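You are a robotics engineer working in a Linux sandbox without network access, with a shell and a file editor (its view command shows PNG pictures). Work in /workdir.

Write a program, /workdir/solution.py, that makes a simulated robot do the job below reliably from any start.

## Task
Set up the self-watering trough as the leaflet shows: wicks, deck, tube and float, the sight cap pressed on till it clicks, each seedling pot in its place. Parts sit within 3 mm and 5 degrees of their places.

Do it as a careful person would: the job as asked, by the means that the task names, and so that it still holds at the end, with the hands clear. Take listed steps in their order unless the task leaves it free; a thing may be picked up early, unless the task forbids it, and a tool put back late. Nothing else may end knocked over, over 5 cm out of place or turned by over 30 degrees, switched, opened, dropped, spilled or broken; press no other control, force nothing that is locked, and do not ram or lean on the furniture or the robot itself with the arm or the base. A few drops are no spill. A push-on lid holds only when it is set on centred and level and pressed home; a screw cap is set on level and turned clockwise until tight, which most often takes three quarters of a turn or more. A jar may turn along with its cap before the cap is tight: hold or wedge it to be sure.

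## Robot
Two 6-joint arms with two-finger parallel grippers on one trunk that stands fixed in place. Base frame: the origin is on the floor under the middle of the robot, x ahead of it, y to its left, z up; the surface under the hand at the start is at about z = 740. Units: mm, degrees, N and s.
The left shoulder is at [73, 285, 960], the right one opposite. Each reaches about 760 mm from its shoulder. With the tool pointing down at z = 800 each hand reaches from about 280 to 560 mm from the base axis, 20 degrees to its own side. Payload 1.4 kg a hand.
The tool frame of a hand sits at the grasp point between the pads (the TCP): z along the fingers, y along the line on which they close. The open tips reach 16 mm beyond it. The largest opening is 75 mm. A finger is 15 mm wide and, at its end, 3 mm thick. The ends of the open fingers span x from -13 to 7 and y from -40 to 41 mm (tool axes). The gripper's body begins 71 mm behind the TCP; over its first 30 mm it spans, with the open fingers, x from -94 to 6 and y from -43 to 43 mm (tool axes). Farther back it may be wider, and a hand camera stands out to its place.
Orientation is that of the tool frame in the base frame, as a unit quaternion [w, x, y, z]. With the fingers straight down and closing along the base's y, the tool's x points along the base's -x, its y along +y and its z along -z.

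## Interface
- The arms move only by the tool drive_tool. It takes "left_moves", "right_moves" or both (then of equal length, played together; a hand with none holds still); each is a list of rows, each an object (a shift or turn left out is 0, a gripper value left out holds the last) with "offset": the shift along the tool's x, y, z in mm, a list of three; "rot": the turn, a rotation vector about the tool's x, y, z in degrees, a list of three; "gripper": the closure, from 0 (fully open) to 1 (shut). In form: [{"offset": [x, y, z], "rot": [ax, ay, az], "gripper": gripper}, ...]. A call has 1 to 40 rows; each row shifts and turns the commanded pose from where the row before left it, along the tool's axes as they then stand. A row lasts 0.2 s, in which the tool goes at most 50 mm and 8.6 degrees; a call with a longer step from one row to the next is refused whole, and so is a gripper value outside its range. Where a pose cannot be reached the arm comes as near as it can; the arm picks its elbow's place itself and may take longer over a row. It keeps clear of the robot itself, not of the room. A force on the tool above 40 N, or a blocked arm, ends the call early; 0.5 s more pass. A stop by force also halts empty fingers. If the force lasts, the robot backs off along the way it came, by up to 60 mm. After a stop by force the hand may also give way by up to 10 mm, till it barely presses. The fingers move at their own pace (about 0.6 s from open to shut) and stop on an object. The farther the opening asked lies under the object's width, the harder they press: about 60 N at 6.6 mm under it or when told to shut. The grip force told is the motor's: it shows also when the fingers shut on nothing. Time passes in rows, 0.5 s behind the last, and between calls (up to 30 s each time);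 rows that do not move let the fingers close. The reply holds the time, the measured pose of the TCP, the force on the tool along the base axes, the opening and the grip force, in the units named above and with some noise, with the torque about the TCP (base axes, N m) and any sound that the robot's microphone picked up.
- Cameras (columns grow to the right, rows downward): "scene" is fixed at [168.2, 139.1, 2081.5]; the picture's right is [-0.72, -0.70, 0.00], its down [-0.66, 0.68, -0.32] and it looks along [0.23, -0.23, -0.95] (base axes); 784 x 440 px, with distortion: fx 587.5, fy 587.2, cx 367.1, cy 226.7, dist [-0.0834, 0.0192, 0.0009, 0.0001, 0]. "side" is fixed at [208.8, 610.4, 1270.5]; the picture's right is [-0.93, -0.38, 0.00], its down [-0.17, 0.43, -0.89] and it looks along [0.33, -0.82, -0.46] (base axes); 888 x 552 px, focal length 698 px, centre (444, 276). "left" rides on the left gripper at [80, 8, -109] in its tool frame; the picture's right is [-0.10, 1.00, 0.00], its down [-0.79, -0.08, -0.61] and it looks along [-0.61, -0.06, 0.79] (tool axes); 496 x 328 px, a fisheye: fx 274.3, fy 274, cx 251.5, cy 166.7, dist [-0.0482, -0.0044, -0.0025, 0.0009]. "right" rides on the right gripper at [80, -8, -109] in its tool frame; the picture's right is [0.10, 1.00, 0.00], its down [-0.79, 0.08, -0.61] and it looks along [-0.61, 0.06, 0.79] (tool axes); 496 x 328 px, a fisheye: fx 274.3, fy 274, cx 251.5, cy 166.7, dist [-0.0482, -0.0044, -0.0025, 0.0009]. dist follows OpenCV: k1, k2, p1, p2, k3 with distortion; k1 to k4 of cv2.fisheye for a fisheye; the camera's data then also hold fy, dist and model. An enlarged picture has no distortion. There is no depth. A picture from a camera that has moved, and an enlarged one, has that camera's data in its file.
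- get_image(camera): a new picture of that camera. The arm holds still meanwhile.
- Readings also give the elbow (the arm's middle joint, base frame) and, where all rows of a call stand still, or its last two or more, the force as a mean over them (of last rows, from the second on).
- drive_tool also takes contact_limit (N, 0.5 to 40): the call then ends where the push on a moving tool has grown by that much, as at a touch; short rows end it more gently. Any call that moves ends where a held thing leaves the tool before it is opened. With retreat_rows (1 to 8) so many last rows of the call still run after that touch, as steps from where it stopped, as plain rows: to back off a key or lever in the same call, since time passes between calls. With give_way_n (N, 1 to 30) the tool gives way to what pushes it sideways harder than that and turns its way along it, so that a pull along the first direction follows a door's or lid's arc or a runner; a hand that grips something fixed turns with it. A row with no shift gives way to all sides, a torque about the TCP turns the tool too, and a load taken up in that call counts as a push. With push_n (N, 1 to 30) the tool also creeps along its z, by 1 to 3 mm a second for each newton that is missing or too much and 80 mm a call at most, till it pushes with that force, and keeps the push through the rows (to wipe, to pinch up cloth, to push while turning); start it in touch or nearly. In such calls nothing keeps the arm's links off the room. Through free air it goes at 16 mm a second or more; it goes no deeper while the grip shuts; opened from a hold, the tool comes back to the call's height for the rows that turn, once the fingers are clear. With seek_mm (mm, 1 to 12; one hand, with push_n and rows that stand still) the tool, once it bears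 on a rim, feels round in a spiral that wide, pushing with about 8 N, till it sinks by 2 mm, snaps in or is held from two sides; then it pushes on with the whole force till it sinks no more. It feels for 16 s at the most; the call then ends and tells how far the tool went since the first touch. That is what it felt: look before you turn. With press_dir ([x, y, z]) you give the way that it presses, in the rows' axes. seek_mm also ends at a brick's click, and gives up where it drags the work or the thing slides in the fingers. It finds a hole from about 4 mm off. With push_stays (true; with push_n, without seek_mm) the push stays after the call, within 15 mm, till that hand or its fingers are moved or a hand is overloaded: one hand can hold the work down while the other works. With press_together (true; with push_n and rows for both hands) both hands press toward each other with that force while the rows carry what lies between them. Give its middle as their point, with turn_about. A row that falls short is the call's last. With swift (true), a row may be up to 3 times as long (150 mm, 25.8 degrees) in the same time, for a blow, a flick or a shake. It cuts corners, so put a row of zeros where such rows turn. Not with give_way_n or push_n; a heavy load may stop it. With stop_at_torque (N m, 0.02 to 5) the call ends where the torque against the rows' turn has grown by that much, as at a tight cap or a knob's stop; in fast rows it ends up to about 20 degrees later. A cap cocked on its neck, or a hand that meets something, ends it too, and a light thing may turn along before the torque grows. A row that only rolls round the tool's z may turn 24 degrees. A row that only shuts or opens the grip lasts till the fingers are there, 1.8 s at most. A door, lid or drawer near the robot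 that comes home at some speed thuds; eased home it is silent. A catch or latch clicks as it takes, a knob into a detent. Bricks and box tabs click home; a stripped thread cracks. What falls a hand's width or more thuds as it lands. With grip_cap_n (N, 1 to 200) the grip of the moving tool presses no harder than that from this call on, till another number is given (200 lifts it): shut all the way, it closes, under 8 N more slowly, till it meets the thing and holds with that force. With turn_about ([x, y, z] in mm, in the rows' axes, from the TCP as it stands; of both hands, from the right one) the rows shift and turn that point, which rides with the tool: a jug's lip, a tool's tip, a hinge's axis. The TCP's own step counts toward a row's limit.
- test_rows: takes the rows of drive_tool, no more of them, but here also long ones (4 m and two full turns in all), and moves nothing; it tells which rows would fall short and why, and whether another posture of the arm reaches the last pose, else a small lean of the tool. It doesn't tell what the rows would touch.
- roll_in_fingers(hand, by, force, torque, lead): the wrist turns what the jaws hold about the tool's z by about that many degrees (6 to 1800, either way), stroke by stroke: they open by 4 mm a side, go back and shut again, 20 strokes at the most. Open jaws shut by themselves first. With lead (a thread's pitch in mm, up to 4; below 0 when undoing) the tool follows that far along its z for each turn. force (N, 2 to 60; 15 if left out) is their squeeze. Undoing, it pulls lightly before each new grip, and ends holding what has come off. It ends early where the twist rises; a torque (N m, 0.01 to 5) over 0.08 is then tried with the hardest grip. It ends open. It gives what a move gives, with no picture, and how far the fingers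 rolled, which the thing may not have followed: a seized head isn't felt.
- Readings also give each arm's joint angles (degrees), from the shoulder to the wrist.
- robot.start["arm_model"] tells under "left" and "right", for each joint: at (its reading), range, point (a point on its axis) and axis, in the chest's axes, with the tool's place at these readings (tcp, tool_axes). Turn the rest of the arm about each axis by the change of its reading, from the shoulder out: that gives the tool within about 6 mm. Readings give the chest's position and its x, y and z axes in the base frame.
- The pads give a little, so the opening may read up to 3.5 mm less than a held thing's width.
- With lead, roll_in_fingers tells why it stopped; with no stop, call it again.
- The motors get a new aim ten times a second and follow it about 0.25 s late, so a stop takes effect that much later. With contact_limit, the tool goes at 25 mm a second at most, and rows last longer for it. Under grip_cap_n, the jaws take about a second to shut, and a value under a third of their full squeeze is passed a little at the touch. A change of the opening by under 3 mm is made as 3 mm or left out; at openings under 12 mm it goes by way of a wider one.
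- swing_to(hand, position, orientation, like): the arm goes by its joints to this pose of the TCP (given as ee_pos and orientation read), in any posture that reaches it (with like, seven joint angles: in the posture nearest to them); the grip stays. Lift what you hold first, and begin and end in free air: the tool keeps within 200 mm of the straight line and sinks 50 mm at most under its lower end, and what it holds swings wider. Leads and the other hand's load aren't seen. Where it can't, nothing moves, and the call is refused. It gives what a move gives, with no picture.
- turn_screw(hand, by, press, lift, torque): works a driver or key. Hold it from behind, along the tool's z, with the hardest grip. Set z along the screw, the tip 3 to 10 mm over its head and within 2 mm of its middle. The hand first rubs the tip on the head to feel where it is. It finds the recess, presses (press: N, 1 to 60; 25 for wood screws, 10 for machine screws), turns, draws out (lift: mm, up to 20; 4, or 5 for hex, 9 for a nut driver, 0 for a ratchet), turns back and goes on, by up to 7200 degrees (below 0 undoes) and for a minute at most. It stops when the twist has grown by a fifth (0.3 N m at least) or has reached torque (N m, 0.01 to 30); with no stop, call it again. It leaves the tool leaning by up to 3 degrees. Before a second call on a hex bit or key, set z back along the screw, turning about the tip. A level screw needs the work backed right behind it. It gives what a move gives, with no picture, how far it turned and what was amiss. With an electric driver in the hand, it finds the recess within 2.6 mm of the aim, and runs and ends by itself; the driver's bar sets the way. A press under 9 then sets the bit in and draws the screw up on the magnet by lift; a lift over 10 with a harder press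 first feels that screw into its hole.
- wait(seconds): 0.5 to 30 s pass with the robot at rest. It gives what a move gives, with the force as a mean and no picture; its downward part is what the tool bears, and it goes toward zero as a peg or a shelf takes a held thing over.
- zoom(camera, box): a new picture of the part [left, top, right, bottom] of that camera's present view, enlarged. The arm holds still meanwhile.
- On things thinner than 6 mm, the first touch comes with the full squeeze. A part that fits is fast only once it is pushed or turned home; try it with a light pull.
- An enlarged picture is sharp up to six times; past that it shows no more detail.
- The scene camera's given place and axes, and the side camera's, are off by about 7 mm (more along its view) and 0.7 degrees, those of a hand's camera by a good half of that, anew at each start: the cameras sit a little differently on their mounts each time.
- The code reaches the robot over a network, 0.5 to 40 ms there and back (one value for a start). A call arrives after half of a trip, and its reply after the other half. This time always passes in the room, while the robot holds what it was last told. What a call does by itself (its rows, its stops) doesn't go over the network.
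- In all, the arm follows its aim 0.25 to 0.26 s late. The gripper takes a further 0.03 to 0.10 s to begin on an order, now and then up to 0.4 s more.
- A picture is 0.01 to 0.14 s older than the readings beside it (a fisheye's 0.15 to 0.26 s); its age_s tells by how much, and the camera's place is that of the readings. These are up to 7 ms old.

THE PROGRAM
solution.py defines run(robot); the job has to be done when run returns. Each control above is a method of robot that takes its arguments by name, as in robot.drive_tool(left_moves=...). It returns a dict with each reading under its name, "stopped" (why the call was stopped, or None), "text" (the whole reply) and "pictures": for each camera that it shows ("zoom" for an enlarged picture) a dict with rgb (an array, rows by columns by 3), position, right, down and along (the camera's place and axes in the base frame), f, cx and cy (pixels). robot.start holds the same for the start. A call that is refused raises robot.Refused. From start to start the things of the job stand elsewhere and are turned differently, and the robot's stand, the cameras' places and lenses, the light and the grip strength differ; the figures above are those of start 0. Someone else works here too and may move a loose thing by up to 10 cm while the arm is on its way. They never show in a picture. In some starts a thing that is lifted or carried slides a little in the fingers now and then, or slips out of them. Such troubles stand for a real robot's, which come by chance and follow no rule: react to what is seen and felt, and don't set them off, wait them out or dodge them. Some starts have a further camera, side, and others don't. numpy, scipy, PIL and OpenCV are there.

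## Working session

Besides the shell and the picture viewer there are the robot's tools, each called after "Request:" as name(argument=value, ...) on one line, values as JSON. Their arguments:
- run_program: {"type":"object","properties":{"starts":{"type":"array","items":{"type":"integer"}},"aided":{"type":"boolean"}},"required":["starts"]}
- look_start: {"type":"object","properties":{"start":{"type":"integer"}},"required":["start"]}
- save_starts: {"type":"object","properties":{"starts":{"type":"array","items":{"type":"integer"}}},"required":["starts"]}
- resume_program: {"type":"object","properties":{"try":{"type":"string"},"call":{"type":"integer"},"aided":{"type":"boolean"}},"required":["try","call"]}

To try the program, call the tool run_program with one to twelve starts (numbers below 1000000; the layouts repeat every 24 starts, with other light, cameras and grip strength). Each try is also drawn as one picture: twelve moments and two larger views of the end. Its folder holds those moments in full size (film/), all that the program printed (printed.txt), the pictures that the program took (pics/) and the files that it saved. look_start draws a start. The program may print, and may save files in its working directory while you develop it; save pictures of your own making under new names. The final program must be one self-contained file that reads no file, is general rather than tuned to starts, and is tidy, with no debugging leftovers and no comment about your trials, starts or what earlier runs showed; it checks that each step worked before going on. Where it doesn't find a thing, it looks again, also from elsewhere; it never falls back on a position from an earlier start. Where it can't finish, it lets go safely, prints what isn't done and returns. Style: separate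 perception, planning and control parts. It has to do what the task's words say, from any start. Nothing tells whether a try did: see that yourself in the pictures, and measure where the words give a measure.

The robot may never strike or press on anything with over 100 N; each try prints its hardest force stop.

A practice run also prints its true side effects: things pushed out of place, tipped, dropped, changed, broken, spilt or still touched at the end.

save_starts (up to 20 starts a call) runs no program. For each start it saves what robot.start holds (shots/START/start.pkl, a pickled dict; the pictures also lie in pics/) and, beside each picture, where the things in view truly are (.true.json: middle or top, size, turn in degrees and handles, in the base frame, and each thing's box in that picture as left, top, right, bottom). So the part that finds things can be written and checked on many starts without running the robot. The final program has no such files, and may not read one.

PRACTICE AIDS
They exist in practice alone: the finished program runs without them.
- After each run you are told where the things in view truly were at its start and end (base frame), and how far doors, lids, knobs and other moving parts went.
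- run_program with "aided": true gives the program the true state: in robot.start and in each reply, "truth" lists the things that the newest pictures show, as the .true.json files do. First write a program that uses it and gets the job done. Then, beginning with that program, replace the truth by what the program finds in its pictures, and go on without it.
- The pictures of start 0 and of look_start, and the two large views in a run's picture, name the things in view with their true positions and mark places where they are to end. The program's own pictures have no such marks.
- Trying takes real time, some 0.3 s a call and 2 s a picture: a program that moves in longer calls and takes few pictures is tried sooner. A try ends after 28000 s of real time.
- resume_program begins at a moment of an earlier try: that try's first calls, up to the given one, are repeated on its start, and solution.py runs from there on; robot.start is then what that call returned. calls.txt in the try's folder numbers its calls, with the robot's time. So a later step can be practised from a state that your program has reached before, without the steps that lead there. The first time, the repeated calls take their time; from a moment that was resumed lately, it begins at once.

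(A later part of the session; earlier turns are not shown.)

View /workdir/v/a.png

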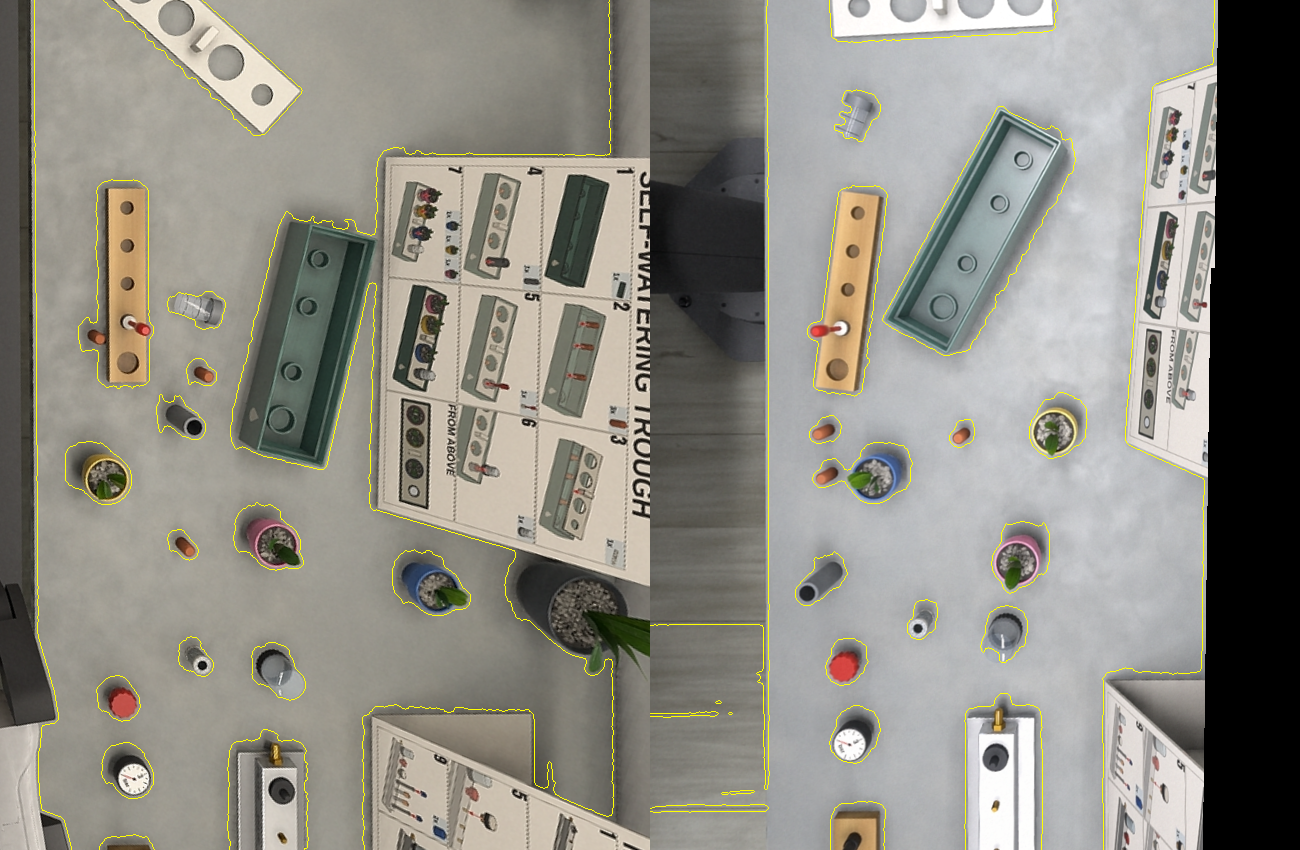

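```bash
cd /workdir/dev; cat /tmp/o1; cat > /tmp/t.py <<'EOF'
import sys; sys.path.insert(0,'/workdir/dev')
from sv import *
s=13
D=load(s); v=plan_view([View(t) for t in D['tiles']]); S=Survey(v,v.told)
print([ (t['name'],t['centre'],t['yaw']) for t in truth(s) if t['name'] in ('parts block','watering trough')])
f=S.candidates(TROUGH,resting_poses(TROUGH,0),np.array([500,0,0]),900); print([(round(x.score,2),(S.eye@x.pose)[:3,3]) for x in f])
S.explain(TROUGH,S.eye@f[0].pose)
f=S.candidates(BLOCK,resting_poses(BLOCK,0)[:45],(S.eye@f[0].pose)[:3,3],560); print([(round(x.score,2),(S.eye@x.pose)[:3,3]) for x in f])
s=12
D=load(s); v=plan_view([View(t) for t in D['tiles']]); S=Survey(v,v.told)
R=pickle.load(open('/tmp/sv12.pkl','rb')); S.unexplained=R['un']
T=[truth_pose(t) for t in truth(s) if t['name']=='sight cap'][0]
print(T[:3,3],T[:3,2])
f=S.candidates(CAP,resting_poses(CAP,1),T[:3,3],70); print([(round(x.score,2),(S.eye@x.pose)[:3,3],(S.eye@x.pose)[:3,2]) for x in f])
f=S.fit(CAP,T,level_variances(T,(12,12,8),(.6,.6,4))); print(f.score,(S.eye@f.pose)[:3,3])
W=S.eye@f.pose
print(S._plausible(CAP,opened(S.unexplained,2),W,np.zeros((1,3))))
sm=Samples(v,CAP.far_shape,f.pose,()); print(len(sm),[saturate(v.response(sm.pixels[None],sm.normals,sm.cues,b)).mean() for b in (0.8,1.0,1.5)])
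EOF
python3 /tmp/t.py
```

```text
0 trou 63>56 leaf 69 deck 71>50 part 58>37 floa 52>23 pink 51>12 yell 46>14 blue 54>8 tube 53>23 wick 64/62/59>24 sigh 48>34 [30]
1 trou 56>49 leaf 61 deck 71>50 part 60>39 floa 54>25 pink 44>13 yell 49>13 blue 48>10 tube 55>24 wick 67/66/62>26 sigh 48>46 [32]
2 trou 53>48 leaf 75 deck 72>51 part 59>37 floa 52>26 pink 49>13 yell 42>13 blue 49>8 tube 49>21 wick 61/60/57>23 sigh 51>32 [27]
[('watering trough', [559.0, -11.0, 771.0], -119.0), ('parts block', [402.0, -79.0, 748.0], -98.0)]
[(np.float64(0.52), array([563.95,  -1.13, 750.62])), (np.float64(0.47), array([563.92,  -1.14, 750.43])), (np.float64(0.47), array([563.97,  -1.15, 750.56])), (np.float64(0.15), array([797.7 , 169.68, 741.8 ])), (np.float64(0.14), array([795.72,  31.96, 741.3 ])), (np.float64(0.12), array([802.87, 574.93, 751.26]))]
[(np.float64(0.5), array([407.02, -68.7 , 753.02])), (np.float64(0.5), array([406.95, -68.71, 752.85])), (np.float64(0.49), array([407.03, -68.68, 753.06])), (np.float64(0.48), array([406.94, -68.73, 752.83])), (np.float64(0.44), array([407.02, -68.66, 753.03])), (np.float64(0.32), array([408.51,   9.07, 729.98]))]
[ 415.13 -103.47  755.87] [-0.97  0.26 -0.03]
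[(np.float64(0.25), array([405.26, -90.49, 753.7 ]), array([ 0.97, -0.25,  0.  ])), (np.float64(0.19), array([404.71, -77.38, 758.46]), array([-0.06, -1.  , -0.  ])), (np.float64(0.18), array([362.82, -83.64, 757.03]), array([ 1.  , -0.08, -0.  ])), (np.float64(0.17), array([ 323.7 , -115.25,  736.12]), array([ 0.65,  0.76, -0.  ])), (np.float64(0.17), array([388.9 , -97.46, 754.88]), array([ 0.39,  0.92, -0.  ])), (np.float64(0.16), array([ 391.89, -168.41,  757.93]), array([ 0.6 ,  0.8 , -0.01])), (np.float64(0.14), array([511.02, -76.21, 785.1 ]), array([-0.97, -0.24,  0.01])), (np.float64(0.13), array([334.08, -72.34, 757.07]), array([ 0.98, -0.2 , -0.  ])), (np.float64(0.12), array([387.65, -74.4 , 758.13]), array([-0.3 , -0.95,  0.01])), (np.float64(0.11), array([ 401.26, -158.72,  756.49]), array([-0.76,  0.65, -0.  ])), (np.float64(0.11), array([332.67, -91.88, 758.32]), array([1.  , 0.01, 0.  ])), (np.float64(0.1), array([ 477.03, -162.8 ,  755.07]), array([-0.99, -0.13,  0.  ])), (np.float64(0.1), array([ 509.01, -108.64,  767.87]), array([-1.  , -0.03, -0.  ])), (np.float64(0.1), array([417.56, -78.79, 755.1 ]), array([ 0.11, -0.99,  0.  ])), (np.float64(0.09), array([ 504.47, -135.27,  758.9 ]), array([-0.95,  0.3 , -0.01])), (np.float64(0.09), array([ 487.06, -123.68,  753.13]), array([-0.84,  0.54,  0.01])), (np.float64(0.09), array([ 406.41, -168.93,  753.03]), array([-0.36,  0.93,  0.  ])), (np.float64(0.08), array([ 396.11, -146.03,  744.12]), array([-0.34, -0.94,  0.  ])), (np.float64(0.08), array([422.04, -88.87, 751.1 ]), array([-0.51,  0.86,  0.  ])), (np.float64(0.08), array([ 439.6, -134.7,  759.1]), array([ 0.98, -0.21,  0.  ])), (np.float64(0.07), array([499.69, -65.01, 759.97]), array([-0.84, -0.54, -0.  ])), (np.float64(0.07), array([ 437.79, -142.84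,  758.2 ]), array([ 0.95, -0.31,  0.  ])), (np.float64(0.05), array([456.18, -70.5 , 756.02]), array([ 0.97, -0.23,  0.  ])), (np.float64(0.05), array([ 424.09, -167.11,  778.31]), array([ 1.  , -0.07,  0.  ])), (np.float64(0.04), array([ 444.92, -190.  ,  745.39]), array([-0.59,  0.81,  0.  ]))]
0.4354080283069454 [413.77 -92.55 760.28]
[ True]
121 [np.float32(0.46374336), np.float32(0.43691447), np.float32(0.3473891)]
```

```bash
cd /workdir/dev; pkill -f sv3.py; cat > /tmp/t.py <<'EOF'
import sys; sys.path.insert(0,'/workdir/dev')
from sv import *
s=12
D=load(s); v=plan_view([View(t) for t in D['tiles']]); S=Survey(v,v.told)
R=pickle.load(open('/tmp/sv12.pkl','rb')); S.unexplained=R['un']
T=[truth_pose(t) for t in truth(s) if t['name']=='sight cap'][0]
f=S.fit(CAP,T,level_variances(T,(12,12,8),(.6,.6,4))); W=S.eye@f.pose; c=apply(W,(0,0,25)); print(c)
spots=np.stack(np.meshgrid(np.arange(-12,12,2.)+round(c[0]),np.arange(-12,12,2.)+round(c[1]),0.),-1).reshape(-1,3)
for blur in (1.5,1.0):
  r=sweep(v,S.eye,CAP.far_shape,resting_poses(CAP,1),spots,lambda p,s:np.ones(len(s),bool),blur)
  print([(round(float(a),2),int(heading(p[:3,2])),apply(p,(0,0,25))[:2]) for a,p in r[:6]])
r=sweep(v,S.eye,CAP.far_shape,resting_poses(CAP,1),spots,lambda p,s:S._plausible(CAP,opened(S.unexplained,2),p,s),1.5)
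print([(round(float(a),2),int(heading(p[:3,2])),apply(p,(0,0,25))[:2]) for a,p in r[:6]])
im=draw(v,[(CAP.far_shape,f.pose,(0,0,255))],5); p=S.pixels(c).astype(int)*5
grid([im[p[1]-250:p[1]+250,p[0]-250:p[0]+250]],1)
EOF
python3 /tmp/t.py; cat /tmp/o1
```

```text
[389.61 -86.24 759.19]
[(0.22, 170, array([390., -88.])), (0.19, 160, array([390., -86.])), (0.18, 0, array([388., -84.])), (0.16, -10, array([388., -88.])), (0.14, -19, array([388., -86.])), (0.13, 180, array([392., -78.]))]
[(0.23, 170, array([390., -88.])), (0.22, 160, array([390., -88.])), (0.18, -10, array([388., -88.])), (0.17, -19, array([388., -88.])), (0.17, 0, array([388., -84.])), (0.15, 180, array([392., -78.]))]
[(0.22, 170, array([390., -88.])), (0.19, 160, array([390., -86.])), (0.18, 0, array([388., -84.])), (0.16, -10, array([388., -88.])), (0.14, -19, array([388., -86.])), (0.13, 180, array([392., -78.]))]
0 trou 63>56 leaf 69 deck 71>50 part 58>37 floa 52>23 pink 51>12 yell 46>14 blue 54>8 tube 53>23 wick 64/62/59>24 sigh 48>34 [30]
1 trou 56>49 leaf 61 deck 71>50 part 60>39 floa 54>25 pink 44>13 yell 49>13 blue 48>10 tube 55>24 wick 67/66/62>26 sigh 48>46 [32]
2 trou 53>48 leaf 75 deck 72>51 part 59>37 floa 52>26 pink 49>13 yell 42>13 blue 49>8 tube 49>21 wick 61/60/57>23 sigh 51>32 [27]
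3 trou 55>49 leaf 43 deck 71>50 part 53>34 floa 53>22 pink 40>12 yell 34>14 blue 46>12 tube 53>27 wick 65/64/63>33 sigh >35!!! [30]
```

```bash
cd /workdir; python3 - <<'EOF'
s=open('src/e_survey.py').read()
a=s.index('    def candidates(')
s=s[:a]+'''    def candidates(self, kind, poses, near, within):
        """Fits of the part's shape within some distance of a point, the best first."""
        mask = opened(self.unexplained, 2) if kind.round else self.unexplained
        step, tries = (1.5, 6) if kind is CAP else (2.0, 2) if kind.round else (5.0, 3)
        spots = np.stack(np.meshgrid(np.arange(170, 860, step), np.arange(-760, 760, step), 0.0), -1).reshape(-1, 3)
        spots = spots[np.linalg.norm(spots[:, :2] - near[:2], axis=1) < within]
        small = opened(mask & ~opened(mask, kind.radius + 25), 2) if kind.round else mask
        spots = spots[lookup(cv2.dilate(small.astype(np.uint8), disc(9)), self.pixels(spots + TABLE * UP)) > 0]
        rough = sweep(self.view, self.eye, kind.far_shape, poses, spots,
                      lambda *a: self._plausible(kind, mask, *a), 1.5 if kind.round else 3)
        tried, fits = np.zeros((0, 2, 3)), []
        for _, pose in rough:
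            marks = apply(pose, [UP * kind.height / 2, kind.corners()[0]])
            apart = np.linalg.norm(tried - marks, axis=2)
            if (apart[:, 0] < 25).sum() < tries and (apart[:, 1] > 10).all():
                tried = np.vstack([tried, marks[None]])
                fits.append(self.fit(kind, pose, level_variances(pose, (step, step, 8), (0.6, 0.6, 4))))
                if len(fits) == tries * (8 if kind.round else 2):
                    break
        return sorted((f for f in fits if f and f.seen > 0.4), key=lambda f: -f.score)
'''
s=s.replace("180 if kind.reversible else 360, 10))","180 if kind.reversible else 360, 6))")
open('src/e_survey.py','w').write(s)
s=open('src/b_parts.py').read()
s=s.replace('''        s.circle(13.25, z + side * line / 2, (0, side), LIGHT, n=32, facing=(1, 0))
    return s''','''        s.circle(13.25, z + side * line / 2, (0, side), LIGHT, n=32, facing=(1, 0))
    if line > 2:
        s.cones.append((13.25, 14, 13.25, 48, ANY, 10))
    return s''')
open('src/b_parts.py','w').write(s)
s=open('dev/sv3.py').read()
s=s.replace("        if kind is BLOCK: blk","        if kind in(BLOCK,TROUGH) and not good: good=fits\n        if kind is BLOCK: blk").replace("<40 and","<45 and")
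s=s.replace("else '!!!'))","else '!!!')+(f'[{time.time()-t0:.0f}]' if time.time()-t0>3 else ''))")
open('dev/sv3.py','w').write(s)
EOF
cd dev; export OMP_NUM_THREADS=1 OPENBLAS_NUM_THREADS=1; python3 sv3.py 12 13 3 22 1
```

```text
12 trou 56>50[10] leaf 75>33 deck 72>51 part 52>33 floa 11>23!!! pink 47>21 yell 45>14 blue 48>10 tube 57>18 wick 67/67/65>32 sigh 36>25[12] [31]
13 trou 52>47[9] leaf 75 deck 69>49[4] part >10!!! floa !!! pink 51>15 yell 59>12 blue 50>9 tube 52>19 wick 64>30!!! sigh 30>25[9] [28]
3 trou 55>49[9] leaf 43 deck 71>50 part 53>34 floa 55>22 pink 40>11 yell 34>14 blue 46>12 tube 53>27 wick 65/64/63>32 sigh 32>32[13] [31]
22 trou 63>55[8] leaf 72 deck 69>49 part 56 floa 54>30 pink 51>14 yell 45>15 blue 49>16 tube 55>21 wick 70/65/64>23 sigh 36>25[9] [27]
1 trou 56>49[9] leaf 61 deck 71>50 part 60 floa 54>25 pink 44>17 yell 49>11 blue 48>10 tube 55>24 wick 67/66/62>26 sigh 44>22[12] [30]
```

```bash
cd /workdir/dev; cat > /tmp/t.py <<'EOF'
import sys; sys.path.insert(0,'/workdir/dev')
from sv import *
s=13
D=load(s); v=plan_view([View(t) for t in D['tiles']]); S=Survey(v,v.told)
R=pickle.load(open('/tmp/sv13.pkl','rb'))
for k,x in R['found'].items(): print(k,[(T[:3,3],heading(T[:3,0]).round()) for T in x])
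im=v.rgb[:,:,::-1].copy(); im[R['un']]//=2
grid([cv2.resize(im,None,fx=.6,fy=.6)],1)
EOF
python3 /tmp/t.py
```

```text
watering trough [(array([563.95,  -1.13, 750.62]), np.float64(-118.0))]
trough leaflet [(array([296.79, -84.99, 737.79]), np.float64(-90.0))]
pot deck [(array([514.45, 272.51, 752.63]), np.float64(-177.0))]
parts block []
level float []
pink seedling pot [(array([ 610.67, -374.73,  753.2 ]), np.float64(-0.0))]
yellow seedling pot [(array([ 653.15, -226.77,  756.66]), np.float64(-0.0))]
blue seedling pot [(array([ 447.79, -280.76,  749.94]), np.float64(-0.0))]
level tube [(array([ 377.28, -406.85,  736.72]), np.float64(-0.0))]
clay wick [(array([ 534.37, -241.62,  728.49]), np.float64(-0.0))]
sight cap [(array([419.88, 157.3 , 762.05]), np.float64(67.0))]
```

```bash
cd /workdir; python3 - <<'EOF'
s=open('src/e_survey.py').read()
a=s.index('def bare_table'); b=s.index('def lookup')
s=s[:a]+'''def main_patch(mask):
    """The largest connected patch of a plan view's mask in front of the robot."""
    count, labels = cv2.connectedComponents(mask.astype(np.uint8), connectivity=4)
    middle = labels[len(labels) // 6:-len(labels) // 6, int(230 / PIXEL):int(600 / PIXEL)]
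    return labels == 1 + np.bincount(middle.ravel(), minlength=count + 2)[1:].argmax()


'''+s[b:]
s=s.replace('''        self.bare = bare_table(view)
        self.unexplained = ~self.bare
        self.known = []
''','''        gx, gy = view.slopes(1.2)
        self.plain = opened((np.sqrt((gx ** 2 + gy ** 2).mean(2)) < 0.085) & (view.rgb.max(2) > 0), 5)
        self.bare = main_patch(self.plain)
        self.unexplained = ~self.bare & (view.rgb.max(2) > 0)
        self.shaded = np.zeros(self.bare.shape, bool)
        self.known = []
''')
s=s.replace('''        self.unexplained &= ~self.silhouette(kind, pose, 4)
''','''        self.unexplained &= ~self.silhouette(kind, pose, 4)
        self.shaded |= self.silhouette(kind, pose, 22)

    def overlook(self, points, radius):
        """Leaves out what lies behind a thick line through the points, such as an arm."""
        mask = np.zeros(self.bare.shape, np.uint8)
        width = 2 * radius * self.view.f / apply(inv(self.eye), points)[:, 2].min()
        cv2.polylines(mask, [np.rint(self.pixels(points)).astype(np.int32)], False, 1, int(width))
        self.unexplained &= mask == 0
''')
s+='''

class Clutter:
    """The things that the survey left unexplained, as heaps that are the higher the wider they are."""

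    CELL = 6.0

    def __init__(self, survey):
        self.origin = np.array([CORNER[0], CORNER[1] - EXTENT[1], TABLE])
        spots = self.origin + self.CELL * np.moveaxis(np.indices((*(EXTENT / self.CELL).astype(int), 1)), 0, -1)[:, :, 0]
        pixels = survey.pixels(spots)
        free = main_patch(survey.plain | survey.shaded)
        self.table = lookup(free, pixels)
        front = np.median(ndimage.binary_erosion(self.table, iterations=2).argmax(0)) + 2
        heaps = lookup(opened(~free & survey.unexplained, 6), pixels)
        heaps[:int(front)] = self.table[:int(front)] = False
        heaps[-1] = True
        height = np.where(heaps, np.minimum(80 + 1.5 * self.CELL * ndimage.distance_transform_edt(heaps), 300), -1)
        self.field = self.CELL * ndimage.distance_transform_edt(self.CELL * np.arange(60) > height[..., None]).astype(np.float32)

    def _cells(self, points):
        return np.clip(np.rint((points - self.origin) / self.CELL).astype(int), 0, np.array(self.field.shape) - 1)

    def distance(self, points):
        return self.field[tuple(self._cells(points).T)]

    def on_table(self, points):
        return self.table[tuple(np.moveaxis(self._cells(points), -1, 0)[:2])]


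class Thing(Node):
    """One part. Its state is "lost", "loose", "held" or "seated"."""

    def __init__(self, belief, kind):
        super().__init__(belief, None, np.eye(4), variances(1, 1))
        self.kind, self.state = kind, "lost"
        self.refuted = []          # places where it seemed to be from afar, but wasn't

    @property
    def middle(self):
        return apply(self.pose, self.kind.shape.centre)

    @property
    def lying(self):
        return self.pose[2, 2] < 0.7

    def rest(self, pose, shift, turn):
        """Sets the part down on the table, to within `shift` mm and `turn` degrees."""
        lean = 2.0 if self.kind is FLOAT or pose[2, 2] < 0.7 else 0.25
        self.put(None, pose, level_variances(pose, (shift, shift, 0.4 + lean / 2), (lean, lean, turn)))
        self.state = "loose"


class Bench:
    """All that is known of the things on the table."""

    SURE = {TROUGH: 0.3, LEAFLET: 0.35, BLOCK: 0.4, DECK: 0.45, CAP: 0.2, TUBE: 0.36, WICK: 0.42, FLOAT: 0.36}

    def __init__(self):
        self.belief = Belief()
        kinds = [TROUGH, LEAFLET, DECK, BLOCK, FLOAT, *POTS.values(), TUBE, WICK, WICK, WICK, CAP]
        self.things = [Thing(self.belief, kind) for kind in kinds]
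        self.trough, self.leaflet, self.deck, self.block, self.float, *pots, self.tube = self.things[:9]
        self.pots, self.wicks, self.cap = dict(zip(POTS, pots)), self.things[9:12], self.things[12]
        self.clutter = None

    def standing(self, without=()):
        return [t for t in self.things if t.state in ("loose", "seated") and t not in without]

    def survey(self, viewer, view, arms):
        """Brings all things up to date from a plan view; `arms` are the joints' places of the arms in it."""
        survey = Survey(view, viewer.pose)
        for points in arms:
            survey.overlook(points, 70)
        for thing in self.standing():
            if thing.state == "loose" and not self._confirm(survey, viewer, thing):
                thing.state = "lost"
        for thing in self.things:
            if thing.state == "lost":
                self._search(survey, viewer, thing)
            if thing.state in ("loose", "seated") and (thing.state == "loose" or self.trough.state == "loose"):
                survey.explain(thing.kind, thing.pose)
        return survey

    def _confirm(self, survey, viewer, thing):
        """Whether the thing still is where it was."""
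        thing.doubt(level_variances(thing.pose, (1, 1, 0), (0, 0, 0.5)))
        T, covariance = self.belief.expect(viewer, thing)
        screens = [(t.kind.shape, inv(viewer.pose) @ t.pose, 1.0) for t in self.standing([thing])]
        fit = fit_shape(survey.view, thing.kind.far_shape, T, covariance + variances(1, 0.5), screens)
        return bool(fit) and (fit.score > 0.85 * self.SURE.get(thing.kind, 0.27) or fit.seen < 0.25)

    def _search(self, survey, viewer, thing):
        kind, least = thing.kind, self.SURE.get(thing.kind, 0.27)
        if kind is not TROUGH and self.trough.state == "lost":
            return
        near, within = (np.array([500.0, 0, 0]), 900) if kind is TROUGH else (self.trough.middle, 620)
        if kind is LEAFLET:
            near, within = near + (230, 0, 0), 240
        attempts = [lambda: self._in_block(survey)] if kind is FLOAT and self.block.state == "loose" else []
        for lying in ((True, False) if kind is CAP else (False, True) if kind.round else (False,)):
            attempts.append(lambda lying=lying: survey.candidates(kind, resting_poses(kind, lying), near, within))
        for attempt in attempts:
            poses = [(fit.score - 0.1 * (np.linalg.norm((survey.eye @ fit.pose)[:2, 3] - near[:2]) / 620) ** 2, fit)
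                     for fit in attempt() if fit and fit.score > least
                     and all(np.linalg.norm(apply(survey.eye @ fit.pose, kind.shape.centre) - p) > 25 for p in thing.refuted)]
            if poses:
                return self._adopt(survey, viewer, thing, max(poses, key=lambda p: p[0])[1])

    def _in_block(self, survey):
        """Fits of the float in the block's holes."""
        poses = [self.block.pose @ frame(None, (x, 0, 5)) for x in (-43, 43)]
        return [fit_shape(survey.view, FLOAT.shape, inv(survey.eye) @ pose, variances((2, 2, 1), (2, 2, 0.1)),
                          [(BLOCK.shape, inv(survey.eye) @ self.block.pose, -3)]) for pose in poses]

    def _adopt(self, survey, viewer, thing, fit):
        pose, kind = survey.eye @ fit.pose, thing.kind
        if kind.round and pose[2, 2] < 0.7:
            pose = frame(turn_onto(pose[:3, 2], pose[:3, 2] * (1, 1, 0)) @ pose[:3, :3], (*pose[:2, 3], TABLE + kind.radius))
        else:
            in_block = kind is FLOAT and self.block.state == "loose" and np.linalg.norm(pose[:2, 3] - self.block.middle[:2]) < 55
            pose = flat_pose(*pose[:2, 3], TABLE + 5 * in_block, heading(pose[:3, 0]))
        thing.rest(pose, 30, 10)
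        self.belief.update(viewer, thing, fit.blurred(variances((0.7, 0.7, 3), (3, 3, 0.7))))
        survey.eye = viewer.pose
'''
s=s.replace('''    if not kind.round:
        return frame(about(2, np.arange(0, 360, 4)), TABLE * UP)''','''    if not kind.round:
        turns = {LEAFLET: (224, 320), BLOCK: (0, 180)}.get(kind, (0, 360))
        return frame(about(2, np.arange(*turns, 4)), TABLE * UP)''')
open('src/e_survey.py','w').write(s)

s=open('src/c_edges.py').read()
s=s.replace('''# the share that lies on edges, and how well
''','''# the share that lies on edges, and how well

    def blurred(self, covariance):
        """The same fit, trusted no further than this covariance."""
        soften = np.linalg.inv(np.eye(6) + self.info @ covariance)
        self.info, self.pull = soften @ self.info, soften @ self.pull
        return self
''')
open('src/c_edges.py','w').write(s)
s=open('src/a_geometry.py').read()
s=s.replace("from scipy.spatial import ConvexHull","from scipy import ndimage\nfrom scipy.spatial import ConvexHull")
open('src/a_geometry.py','w').write(s)
EOF
cat > dev/sv4.py <<'EOF'
from sv import *
import time
KN={'watering trough':TROUGH,'trough leaflet':LEAFLET,'pot deck':DECK,'parts block':BLOCK,'level float':FLOAT,'pink seedling pot':POTS['pink'],'yellow seedling pot':POTS['yellow'],'blue seedling pot':POTS['blue'],'level tube':TUBE,'clay wick':WICK,'sight cap':CAP}
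def arms_of(D): 
    st=D['start']; return [Arm(st['arm_model'][s],np.array(st['chest position'])) for s in('left','right')]
def joints(arm,q):
    T,p,_=arm.chain(np.array(q,float)); return np.vstack([p[:5],T[:3,3]])
if __name__=='__main__':
  for s in map(int,sys.argv[1:]):
    t0=time.time(); D=load(s); v=plan_view([View(t) for t in D['tiles']]); B=Bench(); eye=Node(B.belief,None,v.told,variances((7,7,12),0.7))
    S=B.survey(eye,v,[joints(a,q) for a,q in zip(arms_of(D),D['q'])]); C=Clutter(S); tr=truth(s); out=[]
    for t in B.things:
        Ts=[truth_pose(x) for x in tr if KN.get(x['name']) is t.kind]
        if t.state=='lost': out.append(t.kind.name+' LOST'); continue
        if not Ts or t.kind is LEAFLET: continue
        T=min(Ts,key=lambda T:np.linalg.norm((T-t.pose)[:3,3])); d=(t.pose-T)[:3,3]
        if t.kind is TROUGH: d0=d; out.append(f'off {d0}')
        a=angle_between(T[:3,2],t.pose[:3,2]) if t.kind.round else angle_between(T[:3,0],t.pose[:3,0])
        if t.kind is BLOCK: a=min(a,180-a)
        if np.linalg.norm(d-d0)>7 or a>4: out.append(f'{t.kind.name} {d-d0} {a:.0f}')
    print(s,'; '.join(out),f'[{time.time()-t0:.0f}]',flush=True)
    pickle.dump(dict(poses=[(t.state,t.pose) for t in B.things],clutter=C.__dict__,off=d0),open(f'/tmp/sv{s}.pkl','wb'))
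    im=v.rgb[:,:,::-1].copy(); uu,vv=np.meshgrid(np.arange(v.size[0]),np.arange(v.size[1])); 
    X=np.stack([CORNER[0]+uu*PIXEL,CORNER[1]-vv*PIXEL,0*uu+TABLE+30],-1); m=(C.distance(X.reshape(-1,3))==0).reshape(uu.shape)
    im[m]=im[m]//2+np.array([0,0,120],np.uint8); m=~C.on_table(X)&~m; im[m]=im[m]//2+np.array([120,0,0],np.uint8)
    for t in B.standing():
        cv2.polylines(im,[cv2.convexHull(np.rint(S.pixels(apply(t.pose,t.kind.corners()))).astype(np.int32))],True,(0,255,255),2)
    cv2.imwrite(f'/tmp/sv{s}.png',cv2.resize(im,None,fx=.36,fy=.36,interpolation=cv2.INTER_AREA))
EOF
cd dev; export OMP_NUM_THREADS=1 OPENBLAS_NUM_THREADS=1; python3 sv4.py 12 13
```

```text
12 off [-0.37  6.59 -0.09] [29]
13 off [ 2.34  9.08 -0.03]; leaflet LOST [26]
```

```bash
cd /workdir/dev; export OMP_NUM_THREADS=1 OPENBLAS_NUM_THREADS=1; python3 sv4.py 0 1 2 3 4 5 6 7 8 9 10 > /tmp/o1 2>&1 & python3 sv4.py 11 14 15 16 17 18 19 20 21 22 23 > /tmp/o2 2>&1; wait; cat /tmp/o1 /tmp/o2; python3 -c "
from lib import *
grid([cv2.imread(f'/tmp/sv{s}.png') for s in range(24)],8)"
```

```text
0 off [-8.74 -2.31 -0.07] [29]
1 off [-2.    1.04 -0.  ] [30]
2 trough LOST; leaflet LOST; deck LOST; parts block LOST; float LOST; pink pot LOST; yellow pot LOST; blue pot LOST; tube LOST; wick LOST; wick LOST; wick LOST; sight cap LOST [9]
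3 off [-1.91  0.26 -0.02]; sight cap [10.52  3.84 -0.37] 178 [30]
4 off [ 4.96 10.53 -0.07]; trough [0. 0. 0.] 180 [33]
5 off [ 6.6  15.72 -0.28] [24]
6 off [ 2.41  6.17 -0.09] [25]
7 off [ 1.04 -5.34 -0.03]; pink pot [-6.57  3.38  0.25] 0 [28]
8 off [12.99 -5.72 -0.  ] [33]
9 off [-7.34 -2.04  0.03]; leaflet LOST [33]
10 off [-17.45   3.8   -0.09] [33]
11 off [-1.62  6.6  -0.12] [29]
14 off [-0.94  5.18 -0.04] [30]
15 off [-9.92  6.9  -0.15] [30]
16 off [ -3.31 -11.58  -0.  ] [32]
17 off [ 21.05 -12.86  -0.2 ] [29]
18 off [ 6.89 -3.29  0.05] [26]
19 off [-0.76 11.61 -0.12] [32]
20 off [-6.14 -4.15 -0.15] [32]
21 off [-0.95 -1.19 -0.16] [34]
22 off [ -3.85 -16.36  -0.05]; yellow pot [ 4.13 -5.7  -0.12] 0 [26]
23 off [7.1  1.31 0.03] [27]
```

View /workdir/v/a.png

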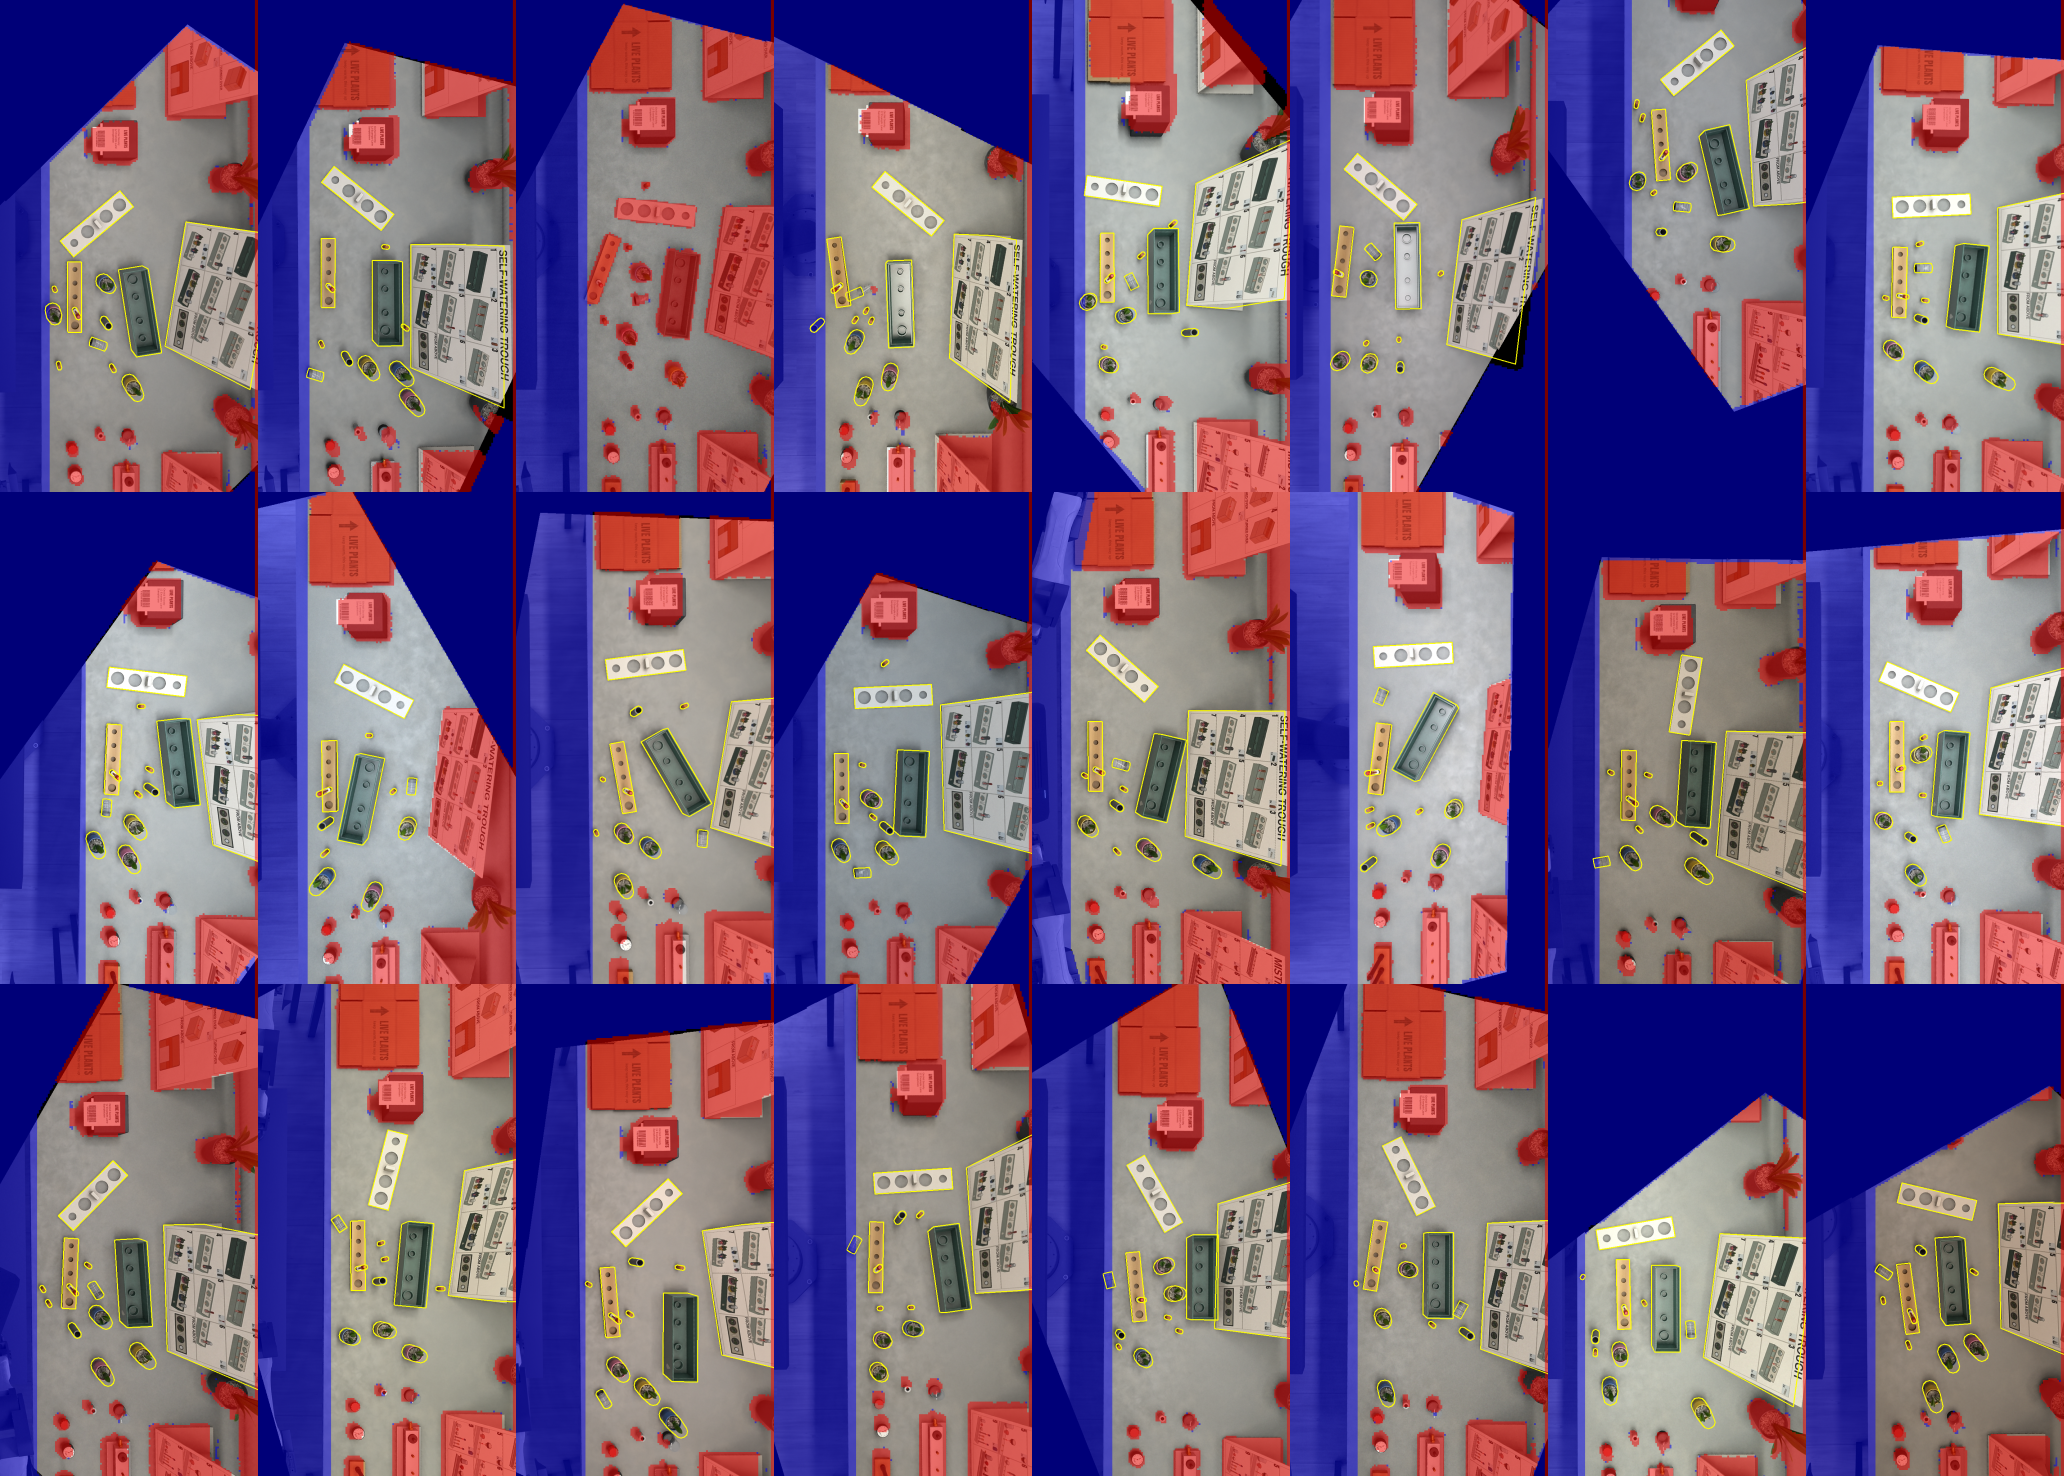

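```bash
cd /workdir/dev; cat > /tmp/t.py <<'EOF'
import sys; sys.path.insert(0,'/workdir/dev')
from sv4 import *
s=2
D=load(s); v=plan_view([View(t) for t in D['tiles']]); S=Survey(v,v.told)
T=[truth_pose(t) for t in truth(s) if t['name']=='watering trough'][0]; print(T[:3,3],heading(T[:3,0]))
f=S.candidates(TROUGH,resting_poses(TROUGH,0),np.array([500,0,0]),900); print([(round(float(x.score),2),(S.eye@x.pose)[:3,3]) for x in f])
f=S.fit(TROUGH,T,level_variances(T,(15,15,8),(.6,.6,4))); W=S.eye@f.pose; print(f.score,W[:3,3])
c=W[:3,3].round(); spots=np.stack(np.meshgrid(np.arange(-15,15,5.)+c[0],np.arange(-15,15,5.)+c[1],0.),-1).reshape(-1,3)
for pl in (lambda p,s:np.ones(len(s),bool), lambda p,s:S._plausible(TROUGH,S.unexplained,p,s)):
  r=sweep(v,S.eye,TROUGH.far_shape,resting_poses(TROUGH,1),spots,pl,3)
  print([(round(float(a),2),int(heading(p[:3,0])),p[:2,3]) for a,p in r[:4]])
r=sweep(v,S.eye,TROUGH.far_shape,resting_poses(TROUGH,1),np.stack(np.meshgrid(np.arange(170,860,5.),np.arange(-760,760,5.),0.),-1).reshape(-1,3),pl,3)
print([(round(float(a),2),int(heading(p[:3,0])),p[:2,3]) for a,p in r[:12]])
EOF
python3 /tmp/t.py
```

```text
[ 622. -163.  740.] 82.0
[(0.19, array([441.9 , 674.66, 740.66])), (0.18, array([442.65, 677.59, 736.5 ])), (0.18, array([441.69, 674.05, 741.6 ])), (0.17, array([561.95, 689.67, 739.34])), (0.16, array([420.47, 633.55, 743.41])), (0.16, array([419.81, 633.77, 739.92]))]
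0.5309427884371152 [ 633.66 -153.83  728.03]
[(0.27, 84, array([ 629., -149.])), (0.22, -96, array([ 629., -154.])), (0.19, 80, array([ 634., -149.])), (0.16, -100, array([ 629., -149.]))]
[(0.27, 84, array([ 629., -149.])), (0.22, -96, array([ 629., -154.])), (0.19, 80, array([ 634., -149.])), (0.16, -100, array([ 629., -149.]))]
[(0.23, 59, array([420., 635.])), (0.22, -120, array([420., 635.])), (0.21, -112, array([435., 675.])), (0.2, 64, array([440., 675.])), (0.2, 59, array([425., 640.])), (0.2, 59, array([445., 680.])), (0.2, 68, array([435., 675.])), (0.2, 164, array([560., 695.])), (0.19, -116, array([440., 675.])), (0.19, 64, array([415., 630.])), (0.18, -15, array([560., 690.])), (0.18, -100, array([ 630., -150.]))]
```

```bash
cd /workdir; python3 - <<'EOF'
s=open('src/e_survey.py').read()
a=s.index('def sweep('); b=s.index('def opened(')
s=s[:a]+'''def sweep(view, eye, shape, poses, spots, plausible, blur):
    """Scores a shape's edges for every pose moved to every spot; gives the best (score, pose) of each neighbourhood.

    `plausible` gives, for a pose, the spots that are worth scoring and a head start for each. `eye` is the camera's pose.
    """
    found, back = [], inv(eye)
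    for pose in poses:
        worth, bonus = plausible(pose, spots)
        cells = (worth[:, :2] // 160) @ (100, 1)
        for cell in np.unique(cells):
            here = worth[cells == cell]
            middle = here.mean(0)
            T = back @ shifted(pose, middle)
            samples = Samples(view, shape, T, ())
            if len(samples) < 8:
                continue
            some = np.linspace(0, len(samples) - 1, min(len(samples), 70)).astype(int)
            pixels = view.project(apply(T, samples.points[some]) + ((here - middle) @ eye[:3, :3])[:, None])
            scores = saturate(view.response(pixels, samples.normals[some], samples.cues[some], blur)).mean(1)
            scores += bonus[cells == cell]
            for _ in range(4):
                best = scores.argmax()
                found.append((scores[best], shifted(pose, here[best])))
                scores[np.linalg.norm(here - here[best], axis=1) < 15] = -1
    return sorted(found, key=lambda item: -item[0])


'''+s[b:]
a=s.index('    def _plausible('); b=s.index('    def fit(self')
s=s[:a]+'''    def _plausible(self, kind, mask, pose, spots):
        """A part lies where the mask is, with mostly free table round it."""
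        def share(points):
            return lookup(mask, self.pixels(points + spots[:, None])).mean(1)
        if kind.round:
            inside = apply(pose, np.outer((0.1, 0.3, 0.6, 0.9), UP * kind.steps[0][1]))
            outside, least, most = ring_points(kind.radius + 35, 0, n=12) + inside.mean(0), 0.2 if kind is CAP else 0.4, 0.55
        else:
            x, y, a, b, _ = kind.slabs[0]
            rim = np.array([(i, j, 0) for i in (-1, -0.5, 0, 0.5, 1) for j in (-1, 1)] + [(-1, 0, 0), (1, 0, 0)])
            inside, outside = (apply(pose, rim * (a, b, 0) + np.sign(rim) * margin + (x, y, 0)) for margin in (-3, 25))
            least, most = 0.65, 0.75
            spots = spots[share(inside[4:6]) > 0]
        spots = spots[share(inside) > least]
        spots = spots[share(outside) < most]
        return spots, (0.1 if kind.round else 0.4) * (share(inside) - share(outside))

'''+s[b:]
s=s.replace('''                if len(fits) == tries * (8 if kind.round else 2):
                    break
        return sorted((f for f in fits if f and f.seen > 0.4), key=lambda f: -f.score)
''','''                if len(fits) == tries * (8 if kind.round else 3):
                    break
        fits = sorted((f for f in fits if f and f.seen > 0.4), key=lambda f: -f.score)
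        for pose in [kind.turned_round(self.eye @ f.pose) for f in fits[:2] if kind.two_ended]:
            fits.append(self.fit(kind, pose, level_variances(pose, (6, 6, 4) if kind.round else 2, (0.6, 0.6, 3))))
        return [f for f in fits if f]
''')
s=s.replace('"""Fits of the part\'s shape within some distance of a point, the best first."""','"""Fits of the part\'s shape within some distance of a point."""')
s=s.replace("near, within = near + (230, 0, 0), 240","near, within = near + (290, 0, 0), 300")
open('src/e_survey.py','w').write(s)
s=open('src/b_parts.py').read()
s=s.replace("squeeze=15, reversible=False, far_shape=None):","squeeze=15, reversible=False, two_ended=False, far_shape=None):")
s=s.replace("self.steps, self.slabs, self.reversible = steps, slabs, reversible","self.steps, self.slabs = steps, slabs\n        self.reversible, self.two_ended = reversible, two_ended      # either end will do; the ends look nearly alike")
s=s.replace('''    def prisms(self, T):''','''    def turned_round(self, T):
        """The pose T with the part's ends changed over, by half a turn about the upright through its middle."""
        middle = frame(None, apply(T, UP * self.height / 2))
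        return middle @ frame(about(2, 180)) @ inv(middle) @ T

    def prisms(self, T):''')
s=s.replace('trough_shape(), slabs=WALLS)','trough_shape(), slabs=WALLS, two_ended=True)').replace("squeeze=40)","squeeze=40, two_ended=True)").replace("           far_shape=cap_shape(3.4))","           two_ended=True, far_shape=cap_shape(3.4))")
open('src/b_parts.py','w').write(s)
EOF
cd dev; export OMP_NUM_THREADS=1 OPENBLAS_NUM_THREADS=1; python3 sv4.py 2 3  > /tmp/o1 2>&1 & python3 sv4.py 4 9 > /tmp/o2 2>&1; wait; cat /tmp/o1 /tmp/o2
```

```text
2 off [ 4.06  5.13 -0.12] [35]
3 off [-9.12  2.47 -0.07] [32]
4 off [ 4.38 10.37 -0.06] [37]
9 off [-7.34 -2.03  0.03]; leaflet LOST [33]
```

```bash
cd /workdir/dev; mkdir -p /workdir/cache; sed -i "s#/tmp/sv{s}.pkl#/workdir/cache/sv{s}.pkl#" sv4.py; export OMP_NUM_THREADS=1 OPENBLAS_NUM_THREADS=1; python3 sv4.py 0 1 2 3 4 5 6 7 8 9 10 11 > /tmp/o1 2>&1 & python3 sv4.py 12 13 14 15 16 17 18 19 20 21 22 23 > /tmp/o2 2>&1; wait; cat /tmp/o1 /tmp/o2 | cut -c1-100
```

```text
0 off [-8.74 -2.31 -0.07] [33]
1 off [-2.    1.04 -0.  ] [35]
2 off [ 4.06  5.13 -0.12] [33]
3 off [-9.12  2.47 -0.07] [31]
4 off [ 4.38 10.37 -0.06] [36]
5 off [ 6.6  15.72 -0.28] [29]
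6 off [ 2.52  6.18 -0.09] [29]
7 off [ 1.04 -5.32 -0.03]; pink pot [-6.56  3.37  0.25] 0 [29]
8 off [12.99 -5.72 -0.  ] [33]
9 off [-7.34 -2.03  0.03]; leaflet LOST [33]
10 off [-17.44   3.81  -0.09] [35]
11 off [-0.6   5.59 -0.14] [33]
12 off [-0.14  6.57 -0.09] [34]
13 off [ 2.34  9.08 -0.03]; leaflet LOST [31]
14 off [ 0.97  6.49 -0.05] [35]
15 off [-9.92  6.9  -0.15] [31]
16 off [ -1.66 -14.49   0.02]; yellow pot [ 7.06 -4.43 -0.15] 0 [34]
17 off [ 21.4  -12.34  -0.21] [34]
18 off [ 6.89 -3.2   0.05] [31]
19 off [-0.76 11.61 -0.12] [32]
20 off [-6.04 -3.94 -0.16]; float [ 7.31 -0.72 -0.24] 2 [32]
21 off [-0.95 -1.19 -0.16] [34]
22 off [ -3.91 -16.31  -0.05] [28]
23 off [7.13 1.34 0.03] [30]
```

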